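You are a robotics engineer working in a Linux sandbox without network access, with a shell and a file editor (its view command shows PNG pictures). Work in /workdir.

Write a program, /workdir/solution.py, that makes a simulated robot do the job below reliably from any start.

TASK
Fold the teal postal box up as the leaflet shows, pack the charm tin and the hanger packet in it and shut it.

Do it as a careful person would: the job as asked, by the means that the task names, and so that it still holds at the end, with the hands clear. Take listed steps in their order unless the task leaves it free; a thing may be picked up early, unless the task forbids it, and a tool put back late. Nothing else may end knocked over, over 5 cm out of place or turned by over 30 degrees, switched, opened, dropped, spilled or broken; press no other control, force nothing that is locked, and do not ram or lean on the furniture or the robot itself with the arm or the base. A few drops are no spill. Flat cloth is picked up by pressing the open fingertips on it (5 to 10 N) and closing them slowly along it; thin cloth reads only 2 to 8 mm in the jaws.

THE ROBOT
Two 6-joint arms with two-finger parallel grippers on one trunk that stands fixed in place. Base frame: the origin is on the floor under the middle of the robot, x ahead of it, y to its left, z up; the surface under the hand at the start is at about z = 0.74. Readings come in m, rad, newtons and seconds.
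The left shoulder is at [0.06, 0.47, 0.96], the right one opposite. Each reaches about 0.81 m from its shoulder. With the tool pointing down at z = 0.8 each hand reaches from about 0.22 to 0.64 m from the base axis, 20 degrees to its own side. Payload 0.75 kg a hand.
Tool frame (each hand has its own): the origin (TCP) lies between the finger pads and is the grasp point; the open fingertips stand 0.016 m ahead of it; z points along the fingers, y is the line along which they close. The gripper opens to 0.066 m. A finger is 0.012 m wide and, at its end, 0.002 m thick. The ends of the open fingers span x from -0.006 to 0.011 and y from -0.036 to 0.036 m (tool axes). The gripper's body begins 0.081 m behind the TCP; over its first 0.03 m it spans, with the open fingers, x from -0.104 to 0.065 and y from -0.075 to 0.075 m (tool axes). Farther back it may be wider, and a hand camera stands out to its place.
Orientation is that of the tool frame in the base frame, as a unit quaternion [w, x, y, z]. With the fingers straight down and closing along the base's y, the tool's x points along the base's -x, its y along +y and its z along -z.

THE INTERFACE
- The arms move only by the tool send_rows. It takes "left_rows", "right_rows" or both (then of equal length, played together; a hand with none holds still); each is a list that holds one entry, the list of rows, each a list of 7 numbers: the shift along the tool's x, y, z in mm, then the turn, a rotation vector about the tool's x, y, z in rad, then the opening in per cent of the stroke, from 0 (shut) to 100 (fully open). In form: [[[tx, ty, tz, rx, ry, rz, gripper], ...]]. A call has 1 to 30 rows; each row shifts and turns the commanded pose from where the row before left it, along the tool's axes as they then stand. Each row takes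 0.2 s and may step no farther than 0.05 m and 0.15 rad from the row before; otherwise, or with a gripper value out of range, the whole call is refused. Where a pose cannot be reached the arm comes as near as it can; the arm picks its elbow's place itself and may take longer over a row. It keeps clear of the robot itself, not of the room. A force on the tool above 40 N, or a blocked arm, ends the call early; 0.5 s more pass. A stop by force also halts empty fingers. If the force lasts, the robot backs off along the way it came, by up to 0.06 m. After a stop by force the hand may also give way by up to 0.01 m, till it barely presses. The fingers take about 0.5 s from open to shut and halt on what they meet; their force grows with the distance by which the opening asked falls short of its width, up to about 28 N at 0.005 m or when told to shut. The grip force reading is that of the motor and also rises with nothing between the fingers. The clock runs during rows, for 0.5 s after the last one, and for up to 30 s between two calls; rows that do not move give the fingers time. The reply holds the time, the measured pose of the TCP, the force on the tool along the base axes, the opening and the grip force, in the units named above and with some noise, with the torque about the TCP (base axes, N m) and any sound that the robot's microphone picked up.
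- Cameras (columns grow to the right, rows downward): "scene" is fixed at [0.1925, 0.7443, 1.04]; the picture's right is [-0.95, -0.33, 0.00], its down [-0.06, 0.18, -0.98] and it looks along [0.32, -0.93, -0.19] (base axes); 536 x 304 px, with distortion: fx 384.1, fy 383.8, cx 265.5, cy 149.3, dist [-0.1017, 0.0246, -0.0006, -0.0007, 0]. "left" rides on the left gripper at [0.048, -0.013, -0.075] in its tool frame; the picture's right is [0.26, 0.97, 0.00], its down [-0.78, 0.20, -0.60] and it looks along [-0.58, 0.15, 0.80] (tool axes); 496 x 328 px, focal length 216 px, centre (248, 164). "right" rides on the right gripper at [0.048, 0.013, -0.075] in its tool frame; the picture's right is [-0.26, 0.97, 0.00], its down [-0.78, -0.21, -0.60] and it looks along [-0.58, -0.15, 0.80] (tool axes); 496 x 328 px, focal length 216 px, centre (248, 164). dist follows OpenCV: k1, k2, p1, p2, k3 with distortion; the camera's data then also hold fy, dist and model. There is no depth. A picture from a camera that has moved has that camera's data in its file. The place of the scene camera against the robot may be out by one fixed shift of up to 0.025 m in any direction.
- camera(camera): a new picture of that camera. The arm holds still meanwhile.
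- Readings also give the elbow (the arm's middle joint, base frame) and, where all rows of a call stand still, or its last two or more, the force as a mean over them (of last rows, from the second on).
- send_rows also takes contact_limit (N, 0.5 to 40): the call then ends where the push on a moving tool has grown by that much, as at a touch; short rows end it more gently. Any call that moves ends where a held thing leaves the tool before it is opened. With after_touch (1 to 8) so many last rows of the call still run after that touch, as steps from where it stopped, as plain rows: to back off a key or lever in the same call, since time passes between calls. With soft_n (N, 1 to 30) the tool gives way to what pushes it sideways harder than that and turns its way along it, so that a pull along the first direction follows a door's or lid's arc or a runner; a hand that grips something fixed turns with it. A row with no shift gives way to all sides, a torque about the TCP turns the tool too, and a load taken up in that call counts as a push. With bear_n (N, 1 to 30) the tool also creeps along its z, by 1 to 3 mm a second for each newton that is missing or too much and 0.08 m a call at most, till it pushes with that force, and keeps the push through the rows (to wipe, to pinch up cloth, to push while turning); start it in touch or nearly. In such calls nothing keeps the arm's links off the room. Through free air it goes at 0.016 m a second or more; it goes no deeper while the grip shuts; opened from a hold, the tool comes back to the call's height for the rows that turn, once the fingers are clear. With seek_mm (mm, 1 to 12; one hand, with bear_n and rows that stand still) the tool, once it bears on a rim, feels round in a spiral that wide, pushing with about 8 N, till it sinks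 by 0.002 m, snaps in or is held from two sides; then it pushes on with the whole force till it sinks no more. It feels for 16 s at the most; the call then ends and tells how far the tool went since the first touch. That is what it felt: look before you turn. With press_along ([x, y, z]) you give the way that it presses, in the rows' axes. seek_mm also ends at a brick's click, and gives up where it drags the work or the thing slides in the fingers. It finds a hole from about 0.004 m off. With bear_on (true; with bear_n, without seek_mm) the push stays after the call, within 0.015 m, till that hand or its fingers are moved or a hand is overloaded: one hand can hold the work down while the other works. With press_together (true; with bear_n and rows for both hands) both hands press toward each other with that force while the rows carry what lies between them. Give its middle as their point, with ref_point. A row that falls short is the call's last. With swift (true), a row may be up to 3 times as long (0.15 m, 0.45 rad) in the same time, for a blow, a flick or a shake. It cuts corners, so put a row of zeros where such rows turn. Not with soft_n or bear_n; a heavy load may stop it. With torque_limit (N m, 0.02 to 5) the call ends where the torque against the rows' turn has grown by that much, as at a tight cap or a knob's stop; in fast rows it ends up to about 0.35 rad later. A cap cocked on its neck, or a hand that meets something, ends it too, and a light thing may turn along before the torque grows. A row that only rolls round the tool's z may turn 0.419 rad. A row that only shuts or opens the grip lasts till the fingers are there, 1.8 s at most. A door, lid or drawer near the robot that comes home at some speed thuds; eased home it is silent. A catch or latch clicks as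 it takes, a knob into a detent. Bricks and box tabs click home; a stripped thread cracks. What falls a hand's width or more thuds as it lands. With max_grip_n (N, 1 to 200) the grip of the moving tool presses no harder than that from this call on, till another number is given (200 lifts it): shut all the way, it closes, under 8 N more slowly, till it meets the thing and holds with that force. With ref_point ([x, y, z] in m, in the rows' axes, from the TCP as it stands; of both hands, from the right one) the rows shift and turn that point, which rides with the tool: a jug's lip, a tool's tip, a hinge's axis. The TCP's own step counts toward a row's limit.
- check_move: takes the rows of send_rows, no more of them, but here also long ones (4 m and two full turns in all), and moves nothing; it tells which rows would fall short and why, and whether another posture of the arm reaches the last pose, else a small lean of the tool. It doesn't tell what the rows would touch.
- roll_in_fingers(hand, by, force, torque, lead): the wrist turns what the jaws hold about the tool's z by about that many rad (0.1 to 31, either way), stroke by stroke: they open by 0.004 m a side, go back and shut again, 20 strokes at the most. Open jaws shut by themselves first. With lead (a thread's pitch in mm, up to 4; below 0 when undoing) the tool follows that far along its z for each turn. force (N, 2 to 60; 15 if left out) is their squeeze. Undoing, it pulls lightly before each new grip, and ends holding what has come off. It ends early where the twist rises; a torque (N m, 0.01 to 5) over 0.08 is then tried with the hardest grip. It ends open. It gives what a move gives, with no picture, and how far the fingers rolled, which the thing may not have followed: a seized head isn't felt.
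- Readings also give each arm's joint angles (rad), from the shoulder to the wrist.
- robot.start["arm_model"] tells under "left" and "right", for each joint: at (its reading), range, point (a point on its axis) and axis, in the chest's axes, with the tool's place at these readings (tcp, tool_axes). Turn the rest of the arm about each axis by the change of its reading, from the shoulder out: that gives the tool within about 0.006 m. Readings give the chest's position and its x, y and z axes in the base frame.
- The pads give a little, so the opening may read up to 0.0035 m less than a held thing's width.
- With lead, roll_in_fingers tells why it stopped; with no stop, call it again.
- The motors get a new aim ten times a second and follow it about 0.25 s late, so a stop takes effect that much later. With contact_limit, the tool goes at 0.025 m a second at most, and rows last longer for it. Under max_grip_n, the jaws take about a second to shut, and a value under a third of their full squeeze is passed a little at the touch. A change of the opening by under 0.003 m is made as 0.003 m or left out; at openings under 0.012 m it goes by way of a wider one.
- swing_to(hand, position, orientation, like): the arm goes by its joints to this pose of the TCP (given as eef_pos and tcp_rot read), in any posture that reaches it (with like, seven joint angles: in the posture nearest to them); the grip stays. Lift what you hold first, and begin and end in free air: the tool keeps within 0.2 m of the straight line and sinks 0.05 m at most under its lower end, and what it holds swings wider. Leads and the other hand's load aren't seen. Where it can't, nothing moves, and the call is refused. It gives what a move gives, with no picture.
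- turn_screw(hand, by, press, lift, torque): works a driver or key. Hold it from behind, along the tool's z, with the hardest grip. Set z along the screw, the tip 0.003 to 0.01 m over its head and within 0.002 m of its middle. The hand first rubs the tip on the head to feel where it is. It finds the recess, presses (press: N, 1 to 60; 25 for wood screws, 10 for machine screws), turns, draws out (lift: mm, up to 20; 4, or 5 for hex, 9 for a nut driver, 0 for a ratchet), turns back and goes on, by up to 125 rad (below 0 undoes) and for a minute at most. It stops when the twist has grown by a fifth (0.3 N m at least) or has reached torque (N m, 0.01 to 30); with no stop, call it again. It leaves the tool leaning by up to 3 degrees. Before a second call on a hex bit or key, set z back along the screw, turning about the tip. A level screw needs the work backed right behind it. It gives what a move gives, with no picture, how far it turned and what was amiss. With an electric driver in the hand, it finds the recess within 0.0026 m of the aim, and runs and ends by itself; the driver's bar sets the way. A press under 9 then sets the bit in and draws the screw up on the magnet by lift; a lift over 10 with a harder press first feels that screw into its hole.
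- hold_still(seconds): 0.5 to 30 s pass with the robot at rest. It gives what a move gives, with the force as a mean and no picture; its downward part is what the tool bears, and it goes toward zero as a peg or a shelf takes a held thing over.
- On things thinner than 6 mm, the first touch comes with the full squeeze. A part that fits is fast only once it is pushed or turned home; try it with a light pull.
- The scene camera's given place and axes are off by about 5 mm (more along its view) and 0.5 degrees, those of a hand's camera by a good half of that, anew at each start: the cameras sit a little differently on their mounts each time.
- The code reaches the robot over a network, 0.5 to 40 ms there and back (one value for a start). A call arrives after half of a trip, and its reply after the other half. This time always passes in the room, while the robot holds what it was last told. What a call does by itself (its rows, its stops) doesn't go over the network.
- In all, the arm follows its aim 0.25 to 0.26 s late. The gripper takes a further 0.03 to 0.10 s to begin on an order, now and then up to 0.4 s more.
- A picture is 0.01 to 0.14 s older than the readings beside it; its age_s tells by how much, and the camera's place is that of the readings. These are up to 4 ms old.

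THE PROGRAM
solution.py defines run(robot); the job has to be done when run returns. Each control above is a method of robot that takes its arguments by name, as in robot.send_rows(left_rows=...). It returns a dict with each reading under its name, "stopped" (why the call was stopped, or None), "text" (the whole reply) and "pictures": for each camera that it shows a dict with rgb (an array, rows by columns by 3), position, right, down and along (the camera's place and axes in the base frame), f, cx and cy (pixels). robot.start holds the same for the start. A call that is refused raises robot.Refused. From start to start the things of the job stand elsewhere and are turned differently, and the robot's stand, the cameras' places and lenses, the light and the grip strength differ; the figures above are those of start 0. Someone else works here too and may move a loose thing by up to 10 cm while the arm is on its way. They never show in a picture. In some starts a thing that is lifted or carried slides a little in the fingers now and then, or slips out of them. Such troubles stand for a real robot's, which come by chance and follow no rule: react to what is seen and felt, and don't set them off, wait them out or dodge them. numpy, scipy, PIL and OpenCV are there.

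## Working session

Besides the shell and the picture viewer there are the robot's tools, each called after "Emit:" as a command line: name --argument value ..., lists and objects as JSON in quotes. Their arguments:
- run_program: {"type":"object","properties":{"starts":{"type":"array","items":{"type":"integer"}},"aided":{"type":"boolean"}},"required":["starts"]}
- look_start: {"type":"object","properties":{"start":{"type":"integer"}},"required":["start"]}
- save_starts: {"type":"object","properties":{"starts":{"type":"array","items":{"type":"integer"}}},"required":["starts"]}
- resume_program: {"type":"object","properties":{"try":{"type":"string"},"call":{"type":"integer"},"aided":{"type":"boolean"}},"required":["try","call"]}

Start 0 reads:
time_s: 0.0
left_eef_pos: [0.3267, 0.1342, 1.0017]
left_tcp_rot: [-0.004, 0.001, 1.0, 0.007]
left_force: [0.6, 0.3, -0.1]
left_torque: [0.01, 0.02, 0.04]
left_grip_width: 0.066
left_grasp_force: 0.0
left_joint angles: [0.901, 0.258, 0.0, 1.426, 0.0, 1.475, 0.897]
left_elbow: [0.1431, 0.365, 1.2351]
right_eef_pos: [0.3294, -0.1261, 1.0461]
right_tcp_rot: [-0.004, -0.003, 1.0, -0.006]
right_force: [-0.2, 0.0, 0.3]
right_torque: [-0.02, 0.03, 0.0]
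right_grip_width: 0.066
right_grasp_force: 0.1
right_joint angles: [0.906, 0.281, 0.0, 1.243, 0.0, 1.634, 0.901]
right_elbow: [0.1459, -0.3602, 1.2321]
chest position: [0.0, -0.0, 0.96]
chest axes: [[1.0, 0.0, 0.0], [0.0, 1.0, 0.0], [0.0, 0.0, 1.0]]
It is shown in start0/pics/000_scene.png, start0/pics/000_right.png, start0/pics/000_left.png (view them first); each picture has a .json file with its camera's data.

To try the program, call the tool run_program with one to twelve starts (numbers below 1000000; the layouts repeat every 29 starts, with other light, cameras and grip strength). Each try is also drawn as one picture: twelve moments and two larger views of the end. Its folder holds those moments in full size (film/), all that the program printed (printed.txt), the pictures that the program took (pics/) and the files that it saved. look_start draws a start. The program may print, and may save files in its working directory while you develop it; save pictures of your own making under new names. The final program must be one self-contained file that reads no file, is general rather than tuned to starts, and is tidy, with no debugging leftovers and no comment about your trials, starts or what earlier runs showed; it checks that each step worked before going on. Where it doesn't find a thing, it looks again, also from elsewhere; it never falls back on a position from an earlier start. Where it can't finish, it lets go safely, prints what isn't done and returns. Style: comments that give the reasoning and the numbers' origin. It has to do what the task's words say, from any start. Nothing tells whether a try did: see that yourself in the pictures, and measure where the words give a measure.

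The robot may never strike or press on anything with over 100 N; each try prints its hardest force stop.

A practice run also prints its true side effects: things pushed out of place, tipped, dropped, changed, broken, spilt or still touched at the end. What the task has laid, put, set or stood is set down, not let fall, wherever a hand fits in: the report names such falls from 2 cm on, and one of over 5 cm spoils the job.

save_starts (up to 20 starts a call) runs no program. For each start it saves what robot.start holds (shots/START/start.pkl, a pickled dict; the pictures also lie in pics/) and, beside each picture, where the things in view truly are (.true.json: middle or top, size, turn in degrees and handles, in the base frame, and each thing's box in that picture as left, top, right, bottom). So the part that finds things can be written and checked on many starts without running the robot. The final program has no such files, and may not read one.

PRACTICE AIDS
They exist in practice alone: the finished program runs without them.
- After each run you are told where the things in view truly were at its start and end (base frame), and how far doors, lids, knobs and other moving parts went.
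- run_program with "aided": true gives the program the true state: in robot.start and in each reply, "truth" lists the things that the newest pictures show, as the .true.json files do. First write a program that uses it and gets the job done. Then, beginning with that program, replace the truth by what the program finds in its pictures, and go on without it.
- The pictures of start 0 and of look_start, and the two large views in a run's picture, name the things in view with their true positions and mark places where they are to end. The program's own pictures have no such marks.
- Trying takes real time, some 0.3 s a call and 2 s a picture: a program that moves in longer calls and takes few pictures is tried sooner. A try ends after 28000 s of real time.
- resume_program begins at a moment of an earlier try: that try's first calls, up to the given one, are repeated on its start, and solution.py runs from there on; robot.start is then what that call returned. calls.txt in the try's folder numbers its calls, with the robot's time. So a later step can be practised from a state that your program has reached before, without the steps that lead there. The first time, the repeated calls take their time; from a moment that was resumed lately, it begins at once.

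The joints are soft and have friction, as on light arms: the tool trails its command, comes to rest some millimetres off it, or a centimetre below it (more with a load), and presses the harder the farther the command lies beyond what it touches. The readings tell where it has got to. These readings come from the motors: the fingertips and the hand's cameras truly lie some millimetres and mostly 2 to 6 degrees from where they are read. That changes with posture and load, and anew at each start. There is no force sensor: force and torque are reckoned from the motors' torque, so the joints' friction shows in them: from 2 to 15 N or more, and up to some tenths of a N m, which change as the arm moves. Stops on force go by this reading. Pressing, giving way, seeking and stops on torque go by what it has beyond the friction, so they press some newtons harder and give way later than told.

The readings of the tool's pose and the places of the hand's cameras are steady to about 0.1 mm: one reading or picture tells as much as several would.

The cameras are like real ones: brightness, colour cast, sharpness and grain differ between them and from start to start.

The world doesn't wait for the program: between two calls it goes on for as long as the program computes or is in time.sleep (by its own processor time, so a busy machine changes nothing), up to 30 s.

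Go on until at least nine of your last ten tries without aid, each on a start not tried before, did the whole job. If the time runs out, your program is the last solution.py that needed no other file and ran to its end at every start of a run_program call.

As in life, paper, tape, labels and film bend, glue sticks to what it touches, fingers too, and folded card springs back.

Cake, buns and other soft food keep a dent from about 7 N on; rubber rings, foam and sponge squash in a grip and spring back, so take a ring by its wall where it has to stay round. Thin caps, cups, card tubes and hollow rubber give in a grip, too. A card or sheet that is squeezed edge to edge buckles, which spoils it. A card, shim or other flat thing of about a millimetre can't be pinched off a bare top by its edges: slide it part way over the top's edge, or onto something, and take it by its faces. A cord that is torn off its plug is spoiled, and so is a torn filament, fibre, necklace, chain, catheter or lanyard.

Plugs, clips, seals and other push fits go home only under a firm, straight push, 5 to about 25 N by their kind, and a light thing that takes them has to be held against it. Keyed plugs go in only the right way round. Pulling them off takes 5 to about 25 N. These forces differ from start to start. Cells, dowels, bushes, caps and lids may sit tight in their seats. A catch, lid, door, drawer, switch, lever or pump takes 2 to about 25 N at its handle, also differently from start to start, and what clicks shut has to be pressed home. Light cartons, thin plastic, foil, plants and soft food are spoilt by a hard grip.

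```bash
cd /workdir; ls -laR . | head -50; for f in start0/pics/*.json; do echo $f; cat $f; echo; done; nproc; free -g; python3 -V
```

```text
.:
total 16
drwxr-xr-x  4 agent agent 4096 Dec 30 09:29 .
drwxr-xr-x 22 root  root  4096 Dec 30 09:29 ..
drwxr-xr-x  2 agent agent 4096 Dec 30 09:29 pics
drwxr-xr-x  3 agent agent 4096 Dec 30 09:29 start0

./pics:
total 8
drwxr-xr-x 2 agent agent 4096 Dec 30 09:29 .
drwxr-xr-x 4 agent agent 4096 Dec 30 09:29 ..

./start0:
total 12
drwxr-xr-x 3 agent agent 4096 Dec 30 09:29 .
drwxr-xr-x 4 agent agent 4096 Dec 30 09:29 ..
drwxr-xr-x 2 agent agent 4096 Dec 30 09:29 pics

./start0/pics:
total 808
drwxr-xr-x 2 agent agent   4096 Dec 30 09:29 .
drwxr-xr-x 3 agent agent   4096 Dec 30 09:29 ..
-rw-r--r-- 1 agent agent    197 Jan  1  1970 000_left.json
-rw-r--r-- 1 agent agent 239179 Jan  1  1970 000_left.png
-rw-r--r-- 1 agent agent    198 Jan  1  1970 000_right.json
-rw-r--r-- 1 agent agent 282276 Jan  1  1970 000_right.png
-rw-r--r-- 1 agent agent    275 Jan  1  1970 000_scene.json
-rw-r--r-- 1 agent agent 278877 Jan  1  1970 000_scene.png
start0/pics/000_left.json
{"position": [0.279, 0.1212, 1.0762], "right": [-0.2529, 0.9673, 0.0163], "down": [0.7829, 0.1947, 0.5909], "along": [0.5685, 0.1622, -0.8065], "f": 216.2, "cx": 248.0, "cy": 164.0, "age_s": 0.021}
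start0/pics/000_right.json
{"position": [0.2829, -0.1128, 1.122], "right": [0.2518, 0.9677, -0.0142], "down": [0.7825, -0.1949, 0.5913], "along": [0.5695, -0.16, -0.8063], "f": 216.2, "cx": 248.0, "cy": 164.0, "age_s": 0.029}
start0/pics/000_scene.json
{"position": [0.1925, 0.7443, 1.04], "right": [-0.9457, -0.325, 0.0], "down": [-0.0627, 0.1824, -0.9812], "along": [0.3189, -0.928, -0.1928], "f": 384.1, "cx": 265.5, "cy": 149.3, "fy": 383.8, "dist": [-0.1017, 0.0246, -0.0006, -0.0007, 0], "model": "radial", "age_s": 0.081}
2
               total        used        free      shared  buff/cache   available
Mem:               3           0           3           0           0           3
Swap:              0           0           0
Python 3.13.15
```

View /workdir/start0/pics/000_scene.png

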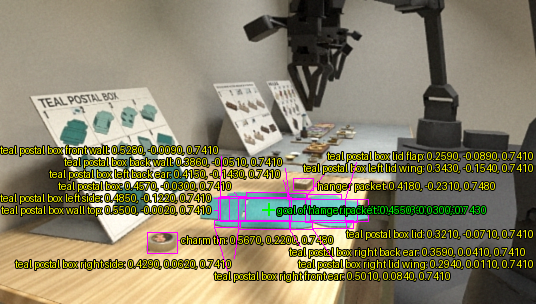

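View /workdir/start0/pics/000_left.png

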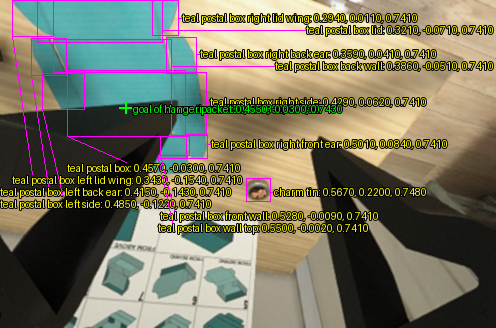

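View /workdir/start0/pics/000_right.png

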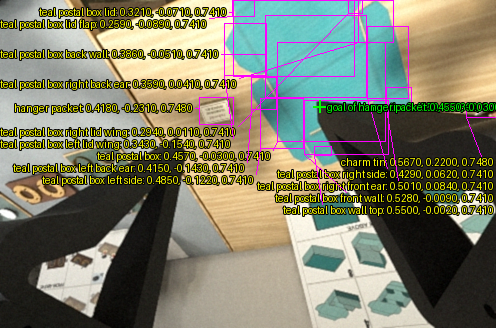

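Emit:
save_starts --starts '[0,1,2,3,4,5,6,7,8,9,10,11,12,13,14,15,16,17,18,19]'

```text
shots/0: start.pkl, pics/000_scene.true.json, pics/000_right.true.json, pics/000_left.true.json
shots/1: start.pkl, pics/000_scene.true.json, pics/000_right.true.json, pics/000_left.true.json
shots/2: start.pkl, pics/000_scene.true.json, pics/000_right.true.json, pics/000_left.true.json
shots/3: start.pkl, pics/000_scene.true.json, pics/000_right.true.json, pics/000_left.true.json
shots/4: start.pkl, pics/000_scene.true.json, pics/000_right.true.json, pics/000_left.true.json
shots/5: start.pkl, pics/000_scene.true.json, pics/000_right.true.json, pics/000_left.true.json
shots/6: start.pkl, pics/000_scene.true.json, pics/000_right.true.json, pics/000_left.true.json
shots/7: start.pkl, pics/000_scene.true.json, pics/000_right.true.json, pics/000_left.true.json
shots/8: start.pkl, pics/000_scene.true.json, pics/000_right.true.json, pics/000_left.true.json
shots/9: start.pkl, pics/000_scene.true.json, pics/000_right.true.json, pics/000_left.true.json
shots/10: start.pkl, pics/000_scene.true.json, pics/000_right.true.json, pics/000_left.true.json
shots/11: start.pkl, pics/000_scene.true.json, pics/000_right.true.json, pics/000_left.true.json
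shots/12: start.pkl, pics/000_scene.true.json, pics/000_right.true.json, pics/000_left.true.json
shots/13: start.pkl, pics/000_scene.true.json, pics/000_right.true.json, pics/000_left.true.json
shots/14: start.pkl, pics/000_scene.true.json, pics/000_right.true.json, pics/000_left.true.json
shots/15: start.pkl, pics/000_scene.true.json, pics/000_right.true.json, pics/000_left.true.json
shots/16: start.pkl, pics/000_scene.true.json, pics/000_right.true.json, pics/000_left.true.json
shots/17: start.pkl, pics/000_scene.true.json, pics/000_right.true.json, pics/000_left.true.json
shots/18: start.pkl, pics/000_scene.true.json, pics/000_right.true.json, pics/000_left.true.json
shots/19: start.pkl, pics/000_scene.true.json, pics/000_right.true.json, pics/000_left.true.json
```

Emit:
save_starts --starts '[20,21,22,23,24,25,26,27,28]'

```text
shots/20: start.pkl, pics/000_scene.true.json, pics/000_right.true.json, pics/000_left.true.json
shots/21: start.pkl, pics/000_scene.true.json, pics/000_right.true.json, pics/000_left.true.json
shots/22: start.pkl, pics/000_scene.true.json, pics/000_right.true.json, pics/000_left.true.json
shots/23: start.pkl, pics/000_scene.true.json, pics/000_right.true.json, pics/000_left.true.json
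shots/24: start.pkl, pics/000_scene.true.json, pics/000_right.true.json, pics/000_left.true.json
shots/25: start.pkl, pics/000_scene.true.json, pics/000_right.true.json, pics/000_left.true.json
shots/26: start.pkl, pics/000_scene.true.json, pics/000_right.true.json, pics/000_left.true.json
shots/27: start.pkl, pics/000_scene.true.json, pics/000_right.true.json, pics/000_left.true.json
shots/28: start.pkl, pics/000_scene.true.json, pics/000_right.true.json, pics/000_left.true.json
```

```bash
cd /workdir; ls shots/0 shots/0/pics; cat shots/0/pics/000_scene.true.json; echo; python3 -c "
import pickle
d=pickle.load(open('shots/0/start.pkl','rb'))
for k,v in d.items():
    if k=='pictures':
        for c,p in v.items(): print(c,{a:(b if a!='rgb' else b.shape) for a,b in p.items()})
    else: print(k,v)
"; pip list 2>/dev/null
```

```text
shots/0:
pics
start.pkl

shots/0/pics:
000_left.json
000_left.png
000_left.true.json
000_right.json
000_right.png
000_right.true.json
000_scene.json
000_scene.png
000_scene.true.json
{"time_s": 0.0, "things": [{"name": "teal postal box", "centre": [0.457, -0.03, 0.741], "size": [0.153, 0.108, 0.003], "yaw": 107.0, "tilt": 0, "foot_top_z": [0.74, 0.743], "box": [238, 197, 291, 221]}, {"name": "charm tin", "centre": [0.567, 0.22, 0.748], "size": [0.05, 0.05, 0.017], "yaw": -77.0, "tilt": 0, "foot_top_z": [0.74, 0.757], "box": [147, 232, 177, 253]}, {"name": "teal postal box inside", "top": [0.455, -0.03, 0.743], "size": [0.126, 0.071], "yaw": 107.0}, {"name": "hanger packet", "centre": [0.418, -0.231, 0.748], "size": [0.053, 0.036, 0.017], "yaw": -94.0, "tilt": 0, "foot_top_z": [0.74, 0.757], "box": [293, 178, 313, 190]}, {"name": "teal postal box right back ear", "centre": [0.359, 0.041, 0.741], "handles": [[0.345, 0.032, 0.741]], "moves":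 "turns", "axis": [-0.29, 0.96, 0.0], "pivot": [0.381, 0.048, 0.741], "now": 0.0, "shut_open": [90.0, 0.0], "box": [289, 221, 312, 229]}, {"name": "teal postal box right lid wing", "centre": [0.294, 0.011, 0.741], "handles": [[0.283, 0.017, 0.741]], "moves": "turns", "axis": [0.96, 0.29, 0.0], "pivot": [0.3, -0.002, 0.741], "now": 0.0, "shut_open": [90.0, 0.0], "box": [312, 220, 353, 228]}, {"name": "teal postal box right side", "centre": [0.429, 0.062, 0.741], "moves": "turns", "axis": [0.96, 0.29, 0.0], "pivot": [0.435, 0.043, 0.741], "now": 0.0, "shut_open": [90.0, 0.0], "box": [238, 220, 290, 229]}, {"name": "teal postal box left lid wing", "centre": [0.343, -0.154, 0.741], "handles": [[0.338, -0.165, 0.741]], "moves": "turns", "axis": [-0.96, -0.29, 0.0], "pivot": [0.341, -0.14, 0.741], "now": 0.0, "shut_open": [90.0, 0.0], "box": [307, 194, 341, 199]}, {"name": "teal postal box lid", "centre": [0.321, -0.071, 0.741], "moves": "turns", "axis": [-0.29, 0.96, 0.0], "pivot": [0.368, -0.057, 0.741], "now": -0.0, "shut_open": [90.0, 0.0], "box": [305, 199, 357, 222]}, {"name": "teal postal box lid flap", "centre": [0.259, -0.089, 0.741], "handles": [[0.252, -0.091, 0.741]], "moves": "turns", "axis": [-0.29, 0.96, 0.0], "pivot": [0.274, -0.085, 0.741], "now": 0.0, "shut_open": [90.0, 0.0], "box": [345, 199, 368, 221]}, {"name": "teal postal box left back ear", "centre": [0.415, -0.143, 0.741], "handles": [[0.397, -0.14, 0.741]], "moves": "turns", "axis": [-0.29, 0.96, 0.0], "pivot": [0.436, -0.137, 0.741], "now": 0.0, "shut_open": [90.0, 0.0], "box": [287, 193, 306, 199]}, {"name": "teal postal box right front ear", "centre": [0.501, 0.084, 0.741], "handles": [[0.52, 0.085, 0.741]], "moves": "turns", "axis": [0.29, -0.96, 0.0], "pivot": [0.478, 0.077, 0.741], "now": -0.0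, "shut_open": [90.0, 0.0], "box": [214, 220, 240, 227]}, {"name": "teal postal box back wall", "centre": [0.386, -0.051, 0.741], "moves": "turns", "axis": [-0.29, 0.96, 0.0], "pivot": [0.405, -0.045, 0.741], "now": -0.0, "shut_open": [90.0, 0.0], "box": [289, 198, 310, 221]}, {"name": "teal postal box left side", "centre": [0.485, -0.122, 0.741], "moves": "turns", "axis": [-0.96, -0.29, 0.0], "pivot": [0.479, -0.103, 0.741], "now": 0.0, "shut_open": [90.0, 0.0], "box": [246, 192, 288, 198]}, {"name": "teal postal box front wall", "centre": [0.528, -0.009, 0.741], "moves": "turns", "axis": [0.29, -0.96, 0.0], "pivot": [0.509, -0.014, 0.741], "now": -0.0, "shut_open": [90.0, 0.0], "box": [220, 196, 245, 221]}, {"name": "teal postal box wall top", "centre": [0.55, -0.002, 0.741], "moves": "turns", "axis": [0.29, -0.96, 0.0], "pivot": [0.546, -0.003, 0.741], "now": -0.0, "shut_open": [90.0, 0.0], "box": [218, 197, 229, 220]}]}
stopped None
text time_s: 0.0
left_eef_pos: [0.3267, 0.1342, 1.0017]
left_tcp_rot: [-0.004, 0.001, 1.0, 0.007]
left_force: [0.6, 0.3, -0.1]
left_torque: [0.01, 0.02, 0.04]
left_grip_width: 0.066
left_grasp_force: 0.0
left_joint angles: [0.901, 0.258, 0.0, 1.426, 0.0, 1.475, 0.897]
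left_elbow: [0.1431, 0.365, 1.2351]
right_eef_pos: [0.3294, -0.1261, 1.0461]
right_tcp_rot: [-0.004, -0.003, 1.0, -0.006]
right_force: [-0.2, 0.0, 0.3]
right_torque: [-0.02, 0.03, 0.0]
right_grip_width: 0.066
right_grasp_force: 0.1
right_joint angles: [0.906, 0.281, 0.0, 1.243, 0.0, 1.634, 0.901]
right_elbow: [0.1459, -0.3602, 1.2321]
chest position: [0.0, -0.0, 0.96]
chest axes: [[1.0, 0.0, 0.0], [0.0, 1.0, 0.0], [0.0, 0.0, 1.0]]
time_s 0.0
left_eef_pos [0.3267, 0.1342, 1.0017]
left_tcp_rot [-0.004, 0.001, 1.0, 0.007]
left_force [0.6, 0.3, -0.1]
left_torque [0.01, 0.02, 0.04]
left_grip_width 0.066
left_grasp_force 0.0
left_joint angles [0.901, 0.258, 0.0, 1.426, 0.0, 1.475, 0.897]
left_elbow [0.1431, 0.365, 1.2351]
right_eef_pos [0.3294, -0.1261, 1.0461]
right_tcp_rot [-0.004, -0.003, 1.0, -0.006]
right_force [-0.2, 0.0, 0.3]
right_torque [-0.02, 0.03, 0.0]
right_grip_width 0.066
right_grasp_force 0.1
right_joint angles [0.906, 0.281, 0.0, 1.243, 0.0, 1.634, 0.901]
right_elbow [0.1459, -0.3602, 1.2321]
chest position [0.0, -0.0, 0.96]
chest axes [[1.0, 0.0, 0.0], [0.0, 1.0, 0.0], [0.0, 0.0, 1.0]]
scene {'position': array([0.1925, 0.7443, 1.04  ]), 'right': array([-0.9457, -0.325 ,  0.    ]), 'down': array([-0.0627,  0.1824, -0.9812]), 'along': array([ 0.3189, -0.928 , -0.1928]), 'f': 384.1, 'cx': 265.5, 'cy': 149.3, 'fy': 383.8, 'dist': array([-0.1017,  0.0246, -0.0006, -0.0007,  0.    ]), 'model': 'radial', 'age_s': 0.081, 'rgb': (304, 536, 3)}
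right {'position': array([ 0.2829, -0.1128,  1.122 ]), 'right': array([ 0.2518,  0.9677, -0.0142]), 'down': array([ 0.7825, -0.1949,  0.5913]), 'along': array([ 0.5695, -0.16  , -0.8063]), 'f': 216.2, 'cx': 248.0, 'cy': 164.0, 'age_s': 0.029, 'rgb': (328, 496, 3)}
left {'position': array([0.279 , 0.1212, 1.0762]), 'right': array([-0.2529,  0.9673,  0.0163]), 'down': array([0.7829, 0.1947, 0.5909]), 'along': array([ 0.5685,  0.1622, -0.8065]), 'f': 216.2, 'cx': 248.0, 'cy': 164.0, 'age_s': 0.021, 'rgb': (328, 496, 3)}
arm_model {'left': {'at': [0.90007, 0.25779, 0.0, 1.42558, -0.0007, 1.47533, 0.89675], 'range': [[-3.05433, 3.05433], [-1.81514, 1.22173], [0.0, 0.0], [0.03491, 3.10669], [-3.05433, 3.05433], [-1.8326, 2.19911], [-3.05433, 3.05433]], 'point': [[0.06, 0.47, -0.048], [0.06, 0.47, 0.0], [0.06, 0.47, 0.0], [0.1433, 0.365, 0.2749], [0.2669, 0.2093, 0.2524], [0.3286, 0.1314, 0.2412], [0.3276, 0.1329, 0.1365]], 'axis': [[0.0, 0.0, -1.0], [0.7834, 0.6215, 0.0], [0.0, 0.0, 0.0], [0.7834, 0.6215, 0.0], [-0.6176, 0.7784, 0.1124], [0.7834, 0.6215, 0.0007], [0.0101, -0.0138, 0.9999]], 'slides': [False, False, False, False, False, False, False], 'tcp': [0.3267, 0.1342, 0.0415], 'tool_axes': [[-1.0, 0.0025, 0.0093], [0.0027, 0.9999, 0.0138], [-0.0093, 0.0138, -0.9999]]}, 'right': {'at': [0.9067, 0.2803, 0.0, 1.2432, 0.0, 1.6331, 0.90111], 'range': [[-3.05433, 3.05433], [-1.81514, 1.22173], [0.0, 0.0], [0.03491, 3.10669], [-3.05433, 3.05433], [-1.8326, 2.19911], [-3.05433, 3.05433]], 'point': [[0.06, -0.47, -0.0481], [0.06, -0.47, 0.0], [0.06, -0.47, 0.0], [0.1464, -0.3596, 0.2718], [0.2696, -0.2023, 0.2812], [0.3312, -0.1236, 0.286], [0.3302, -0.1249, 0.1812]], 'axis': [[0.0, 0.0, 1.0], [-0.7874, 0.6164, 0.0], [0.0, 0.0, 0.0], [-0.7874, 0.6164, 0.0], [0.6157, 0.7865, 0.0472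], [-0.7874, 0.6164, 0.0], [-0.0094, -0.0119, -0.9999]], 'slides': [False, False, False, False, False, False, False], 'tcp': [0.3294, -0.126, 0.0862], 'tool_axes': [[-1.0, -0.0047, 0.0086], [-0.0048, 0.9999, -0.0119], [-0.0086, -0.0119, -0.9999]]}}
```

```bash
cd /workdir; mkdir -p tmp; cat > show.py <<'E'
import sys,pickle,cv2,numpy as np
def mont(ims,cols,scale=1,out='tmp/m.png',labels=None):
    h=max(i.shape[0] for i in ims);w=max(i.shape[1] for i in ims)
    rows=(len(ims)+cols-1)//cols
    M=np.zeros((rows*h,cols*w,3),np.uint8)
    for k,i in enumerate(ims):
        M[k//cols*h:k//cols*h+i.shape[0],k%cols*w:k%cols*w+i.shape[1]]=i
    if scale!=1: M=cv2.resize(M,None,fx=scale,fy=scale,interpolation=cv2.INTER_CUBIC if scale>1 else cv2.INTER_AREA)
    if labels:
        for k,l in enumerate(labels):
            cv2.putText(M,str(l),(int(k%cols*w*scale)+3,int(k//cols*h*scale)+14),0,0.5,(0,0,255),1)
    cv2.imwrite(out,M)
if __name__=='__main__':
    cols=int(sys.argv[1]);sc=float(sys.argv[2])
    mont([cv2.imread(f) for f in sys.argv[3:]],cols,sc,labels=[f[-22:] for f in sys.argv[3:]])
E
python3 show.py 1 3 shots/0/pics/000_scene.png; cp tmp/m.png tmp/a.png; python3 show.py 2 2 shots/0/pics/000_{left,right}.png
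python3 - <<'E'
import json
for s in range(29):
    T={}
    for c in ['scene','left','right']:
        for t in json.load(open(f'/workdir/shots/{s}/pics/000_{c}.true.json'))['things']: T[t['name']]=t
    print(s,[ (n[:12],t['centre'],t['size'],t['yaw']) for n,t in T.items() if 'size' in t and 'centre' in t])
E
```

```text
0 [('teal postal ', [0.457, -0.03, 0.741], [0.153, 0.108, 0.003], 107.0), ('charm tin', [0.567, 0.22, 0.748], [0.05, 0.05, 0.017], -77.0), ('hanger packe', [0.418, -0.231, 0.748], [0.053, 0.036, 0.017], -94.0)]
1 [('teal postal ', [0.303, 0.085, 0.741], [0.153, 0.108, 0.003], -52.0), ('charm tin', [0.246, 0.348, 0.748], [0.05, 0.05, 0.017], 166.0), ('hanger packe', [0.436, -0.032, 0.748], [0.053, 0.036, 0.017], -14.0), ('box leaflet', [0.496, 0.39, 0.873], [0.42, 0.193, 0.265], -50.0)]
2 [('teal postal ', [0.399, 0.024, 0.741], [0.153, 0.108, 0.003], -123.0), ('charm tin', [0.493, 0.212, 0.748], [0.05, 0.05, 0.017], -138.0), ('hanger packe', [0.531, -0.323, 0.748], [0.053, 0.036, 0.017], 20.0)]
3 [('teal postal ', [0.461, -0.057, 0.741], [0.153, 0.108, 0.003], -167.0), ('charm tin', [0.458, 0.269, 0.748], [0.05, 0.05, 0.017], -6.0), ('hanger packe', [0.463, 0.172, 0.748], [0.053, 0.036, 0.017], 66.0)]
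4 [('teal postal ', [0.304, -0.135, 0.741], [0.153, 0.108, 0.003], -170.0), ('charm tin', [0.376, 0.216, 0.748], [0.05, 0.05, 0.017], -74.0), ('hanger packe', [0.497, -0.313, 0.748], [0.053, 0.036, 0.017], -146.0)]
5 [('teal postal ', [0.438, 0.013, 0.741], [0.153, 0.108, 0.003], -168.0), ('charm tin', [0.268, 0.16, 0.748], [0.05, 0.05, 0.017], 147.0), ('hanger packe', [0.329, -0.218, 0.748], [0.053, 0.036, 0.017], 177.0)]
6 [('teal postal ', [0.306, 0.013, 0.741], [0.153, 0.108, 0.003], -91.0), ('charm tin', [0.273, 0.275, 0.748], [0.05, 0.05, 0.017], 32.0), ('hanger packe', [0.328, -0.231, 0.748], [0.053, 0.036, 0.017], -15.0)]
7 [('teal postal ', [0.367, -0.003, 0.741], [0.153, 0.108, 0.003], -138.0), ('charm tin', [0.548, 0.265, 0.748], [0.05, 0.05, 0.017], 93.0), ('hanger packe', [0.375, -0.245, 0.748], [0.053, 0.036, 0.017], 167.0), ('box leaflet', [0.732, -0.099, 0.873], [0.42, 0.193, 0.265], -85.0), ('glass caboch', [0.4, -0.5, 0.758], [0.038, 0.038, 0.007], -90.0)]
8 [('teal postal ', [0.397, -0.063, 0.741], [0.153, 0.108, 0.003], -96.0), ('charm tin', [0.468, 0.205, 0.748], [0.05, 0.05, 0.017], -25.0), ('hanger packe', [0.335, -0.319, 0.748], [0.053, 0.036, 0.017], 126.0)]
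9 [('teal postal ', [0.401, -0.061, 0.741], [0.153, 0.108, 0.003], -80.0), ('charm tin', [0.44, 0.248, 0.748], [0.05, 0.05, 0.017], -94.0), ('hanger packe', [0.53, -0.217, 0.748], [0.053, 0.036, 0.017], 164.0)]
10 [('teal postal ', [0.332, -0.012, 0.741], [0.153, 0.108, 0.003], -106.0), ('charm tin', [0.35, 0.272, 0.748], [0.05, 0.05, 0.017], -37.0), ('hanger packe', [0.331, -0.245, 0.748], [0.053, 0.036, 0.017], -1.0)]
11 [('teal postal ', [0.301, -0.08, 0.741], [0.153, 0.108, 0.003], -98.0), ('charm tin', [0.389, 0.099, 0.748], [0.05, 0.05, 0.017], 91.0), ('hanger packe', [0.353, -0.281, 0.748], [0.053, 0.036, 0.017], -157.0)]
12 [('teal postal ', [0.295, -0.073, 0.741], [0.153, 0.108, 0.003], -119.0), ('charm tin', [0.439, 0.164, 0.748], [0.05, 0.05, 0.017], -153.0), ('hanger packe', [0.275, -0.245, 0.748], [0.053, 0.036, 0.017], -7.0)]
13 [('teal postal ', [0.419, -0.019, 0.741], [0.153, 0.108, 0.003], -156.0), ('charm tin', [0.35, 0.17, 0.748], [0.05, 0.05, 0.017], 139.0), ('hanger packe', [0.322, -0.219, 0.748], [0.053, 0.036, 0.017], 162.0)]
14 [('teal postal ', [0.346, -0.14, 0.741], [0.153, 0.108, 0.003], -107.0), ('charm tin', [0.336, 0.101, 0.748], [0.05, 0.05, 0.017], 58.0), ('hanger packe', [0.321, -0.313, 0.748], [0.053, 0.036, 0.017], 27.0)]
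15 [('teal postal ', [0.308, -0.113, 0.741], [0.153, 0.108, 0.003], -113.0), ('charm tin', [0.33, 0.079, 0.748], [0.05, 0.05, 0.017], 55.0), ('hanger packe', [0.485, -0.359, 0.748], [0.053, 0.036, 0.017], 139.0)]
16 [('teal postal ', [0.429, -0.033, 0.741], [0.153, 0.108, 0.003], -19.0), ('charm tin', [0.423, 0.239, 0.748], [0.05, 0.05, 0.017], 85.0), ('hanger packe', [0.356, -0.368, 0.748], [0.053, 0.036, 0.017], 169.0)]
17 [('teal postal ', [0.396, 0.042, 0.741], [0.153, 0.108, 0.003], -56.0), ('charm tin', [0.362, 0.281, 0.748], [0.05, 0.05, 0.017], 11.0), ('hanger packe', [0.551, -0.26, 0.748], [0.053, 0.036, 0.017], -166.0)]
18 [('teal postal ', [0.359, 0.068, 0.741], [0.153, 0.108, 0.003], -54.0), ('charm tin', [0.305, 0.297, 0.748], [0.05, 0.05, 0.017], -112.0), ('hanger packe', [0.318, -0.131, 0.748], [0.053, 0.036, 0.017], 83.0)]
19 [('teal postal ', [0.475, -0.049, 0.741], [0.153, 0.108, 0.003], -149.0), ('charm tin', [0.46, 0.183, 0.748], [0.05, 0.05, 0.017], 173.0), ('hanger packe', [0.294, -0.115, 0.748], [0.053, 0.036, 0.017], 92.0)]
20 [('teal postal ', [0.331, 0.121, 0.741], [0.153, 0.108, 0.003], 99.0), ('charm tin', [0.298, 0.304, 0.748], [0.05, 0.05, 0.017], 103.0), ('hanger packe', [0.379, -0.128, 0.748], [0.053, 0.036, 0.017], 114.0)]
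21 [('teal postal ', [0.377, 0.138, 0.741], [0.153, 0.108, 0.003], -59.0), ('charm tin', [0.294, 0.396, 0.748], [0.05, 0.05, 0.017], -177.0), ('hanger packe', [0.394, -0.08, 0.748], [0.053, 0.036, 0.017], 69.0)]
22 [('teal postal ', [0.414, -0.064, 0.741], [0.153, 0.108, 0.003], -114.0), ('charm tin', [0.417, 0.157, 0.748], [0.05, 0.05, 0.017], 85.0), ('hanger packe', [0.432, -0.276, 0.748], [0.053, 0.036, 0.017], 74.0)]
23 [('teal postal ', [0.371, -0.039, 0.741], [0.153, 0.108, 0.003], -69.0), ('charm tin', [0.281, 0.135, 0.748], [0.05, 0.05, 0.017], -173.0), ('hanger packe', [0.506, -0.277, 0.748], [0.053, 0.036, 0.017], 68.0)]
24 [('teal postal ', [0.353, -0.145, 0.741], [0.153, 0.108, 0.003], -73.0), ('charm tin', [0.321, 0.046, 0.748], [0.05, 0.05, 0.017], 34.0), ('hanger packe', [0.488, -0.302, 0.748], [0.053, 0.036, 0.017], 11.0)]
25 [('teal postal ', [0.392, -0.042, 0.741], [0.153, 0.108, 0.003], -124.0), ('charm tin', [0.471, 0.298, 0.748], [0.05, 0.05, 0.017], 7.0), ('hanger packe', [0.415, -0.278, 0.748], [0.053, 0.036, 0.017], -139.0)]
26 [('teal postal ', [0.373, -0.108, 0.741], [0.153, 0.108, 0.003], -62.0), ('charm tin', [0.322, 0.116, 0.748], [0.05, 0.05, 0.017], 93.0), ('hanger packe', [0.305, -0.34, 0.748], [0.053, 0.036, 0.017], -179.0)]
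27 [('teal postal ', [0.476, -0.043, 0.741], [0.153, 0.108, 0.003], -3.0), ('charm tin', [0.337, 0.001, 0.748], [0.05, 0.05, 0.017], 113.0), ('hanger packe', [0.531, -0.315, 0.748], [0.053, 0.036, 0.017], -99.0), ('glass caboch', [0.45, -0.55, 0.758], [0.038, 0.038, 0.007], -90.0), ('inked core', [0.53, -0.55, 0.76], [0.038, 0.038, 0.003], -90.0)]
28 [('teal postal ', [0.386, -0.068, 0.741], [0.153, 0.108, 0.003], 31.0), ('charm tin', [0.275, 0.225, 0.748], [0.05, 0.05, 0.017], 55.0), ('hanger packe', [0.512, -0.281, 0.748], [0.053, 0.036, 0.017], -108.0)]
```

View /workdir/tmp/a.png

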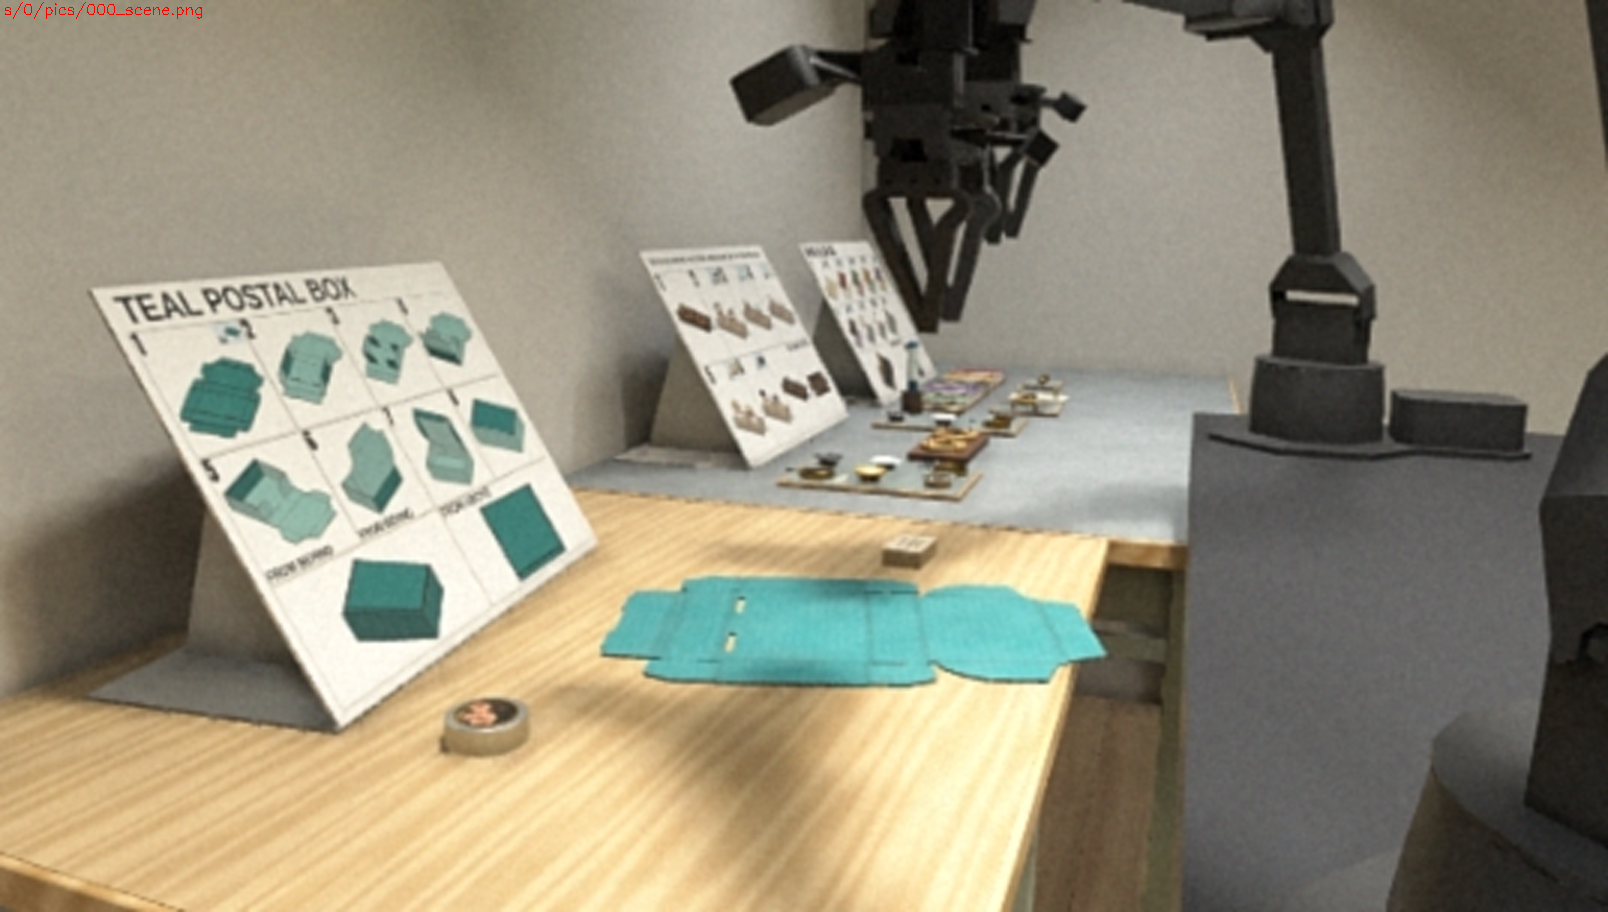

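View /workdir/tmp/m.png

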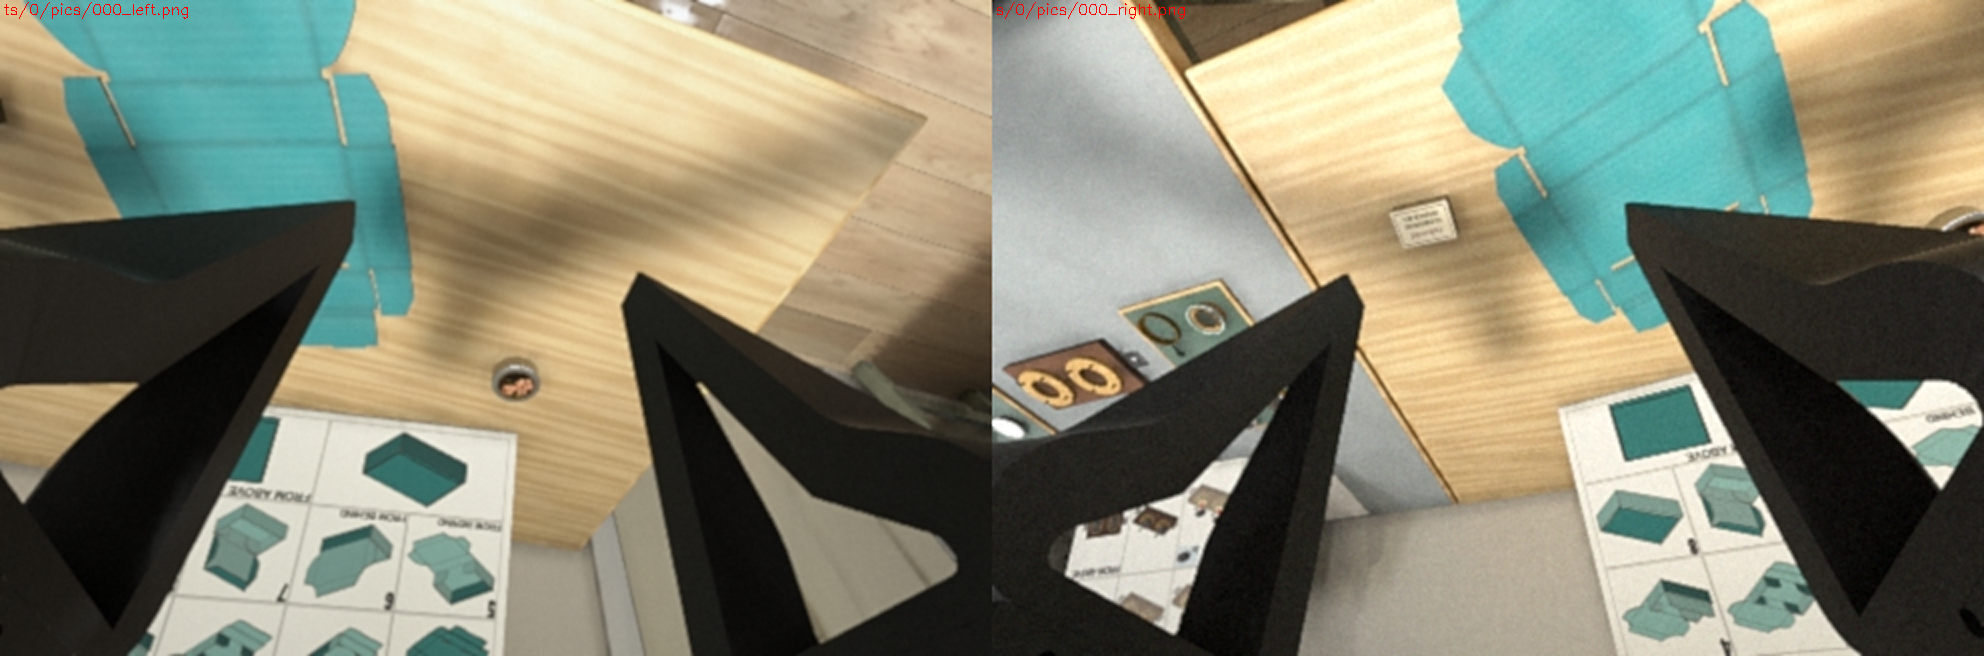

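```bash
cd /workdir; python3 show.py 4 0.93 $(for i in $(seq 0 15); do echo shots/$i/pics/000_scene.png; done); cp tmp/m.png tmp/a.png; python3 show.py 4 0.93 $(for i in $(seq 16 28); do echo shots/$i/pics/000_scene.png; done)
```

```text
(no output)
```

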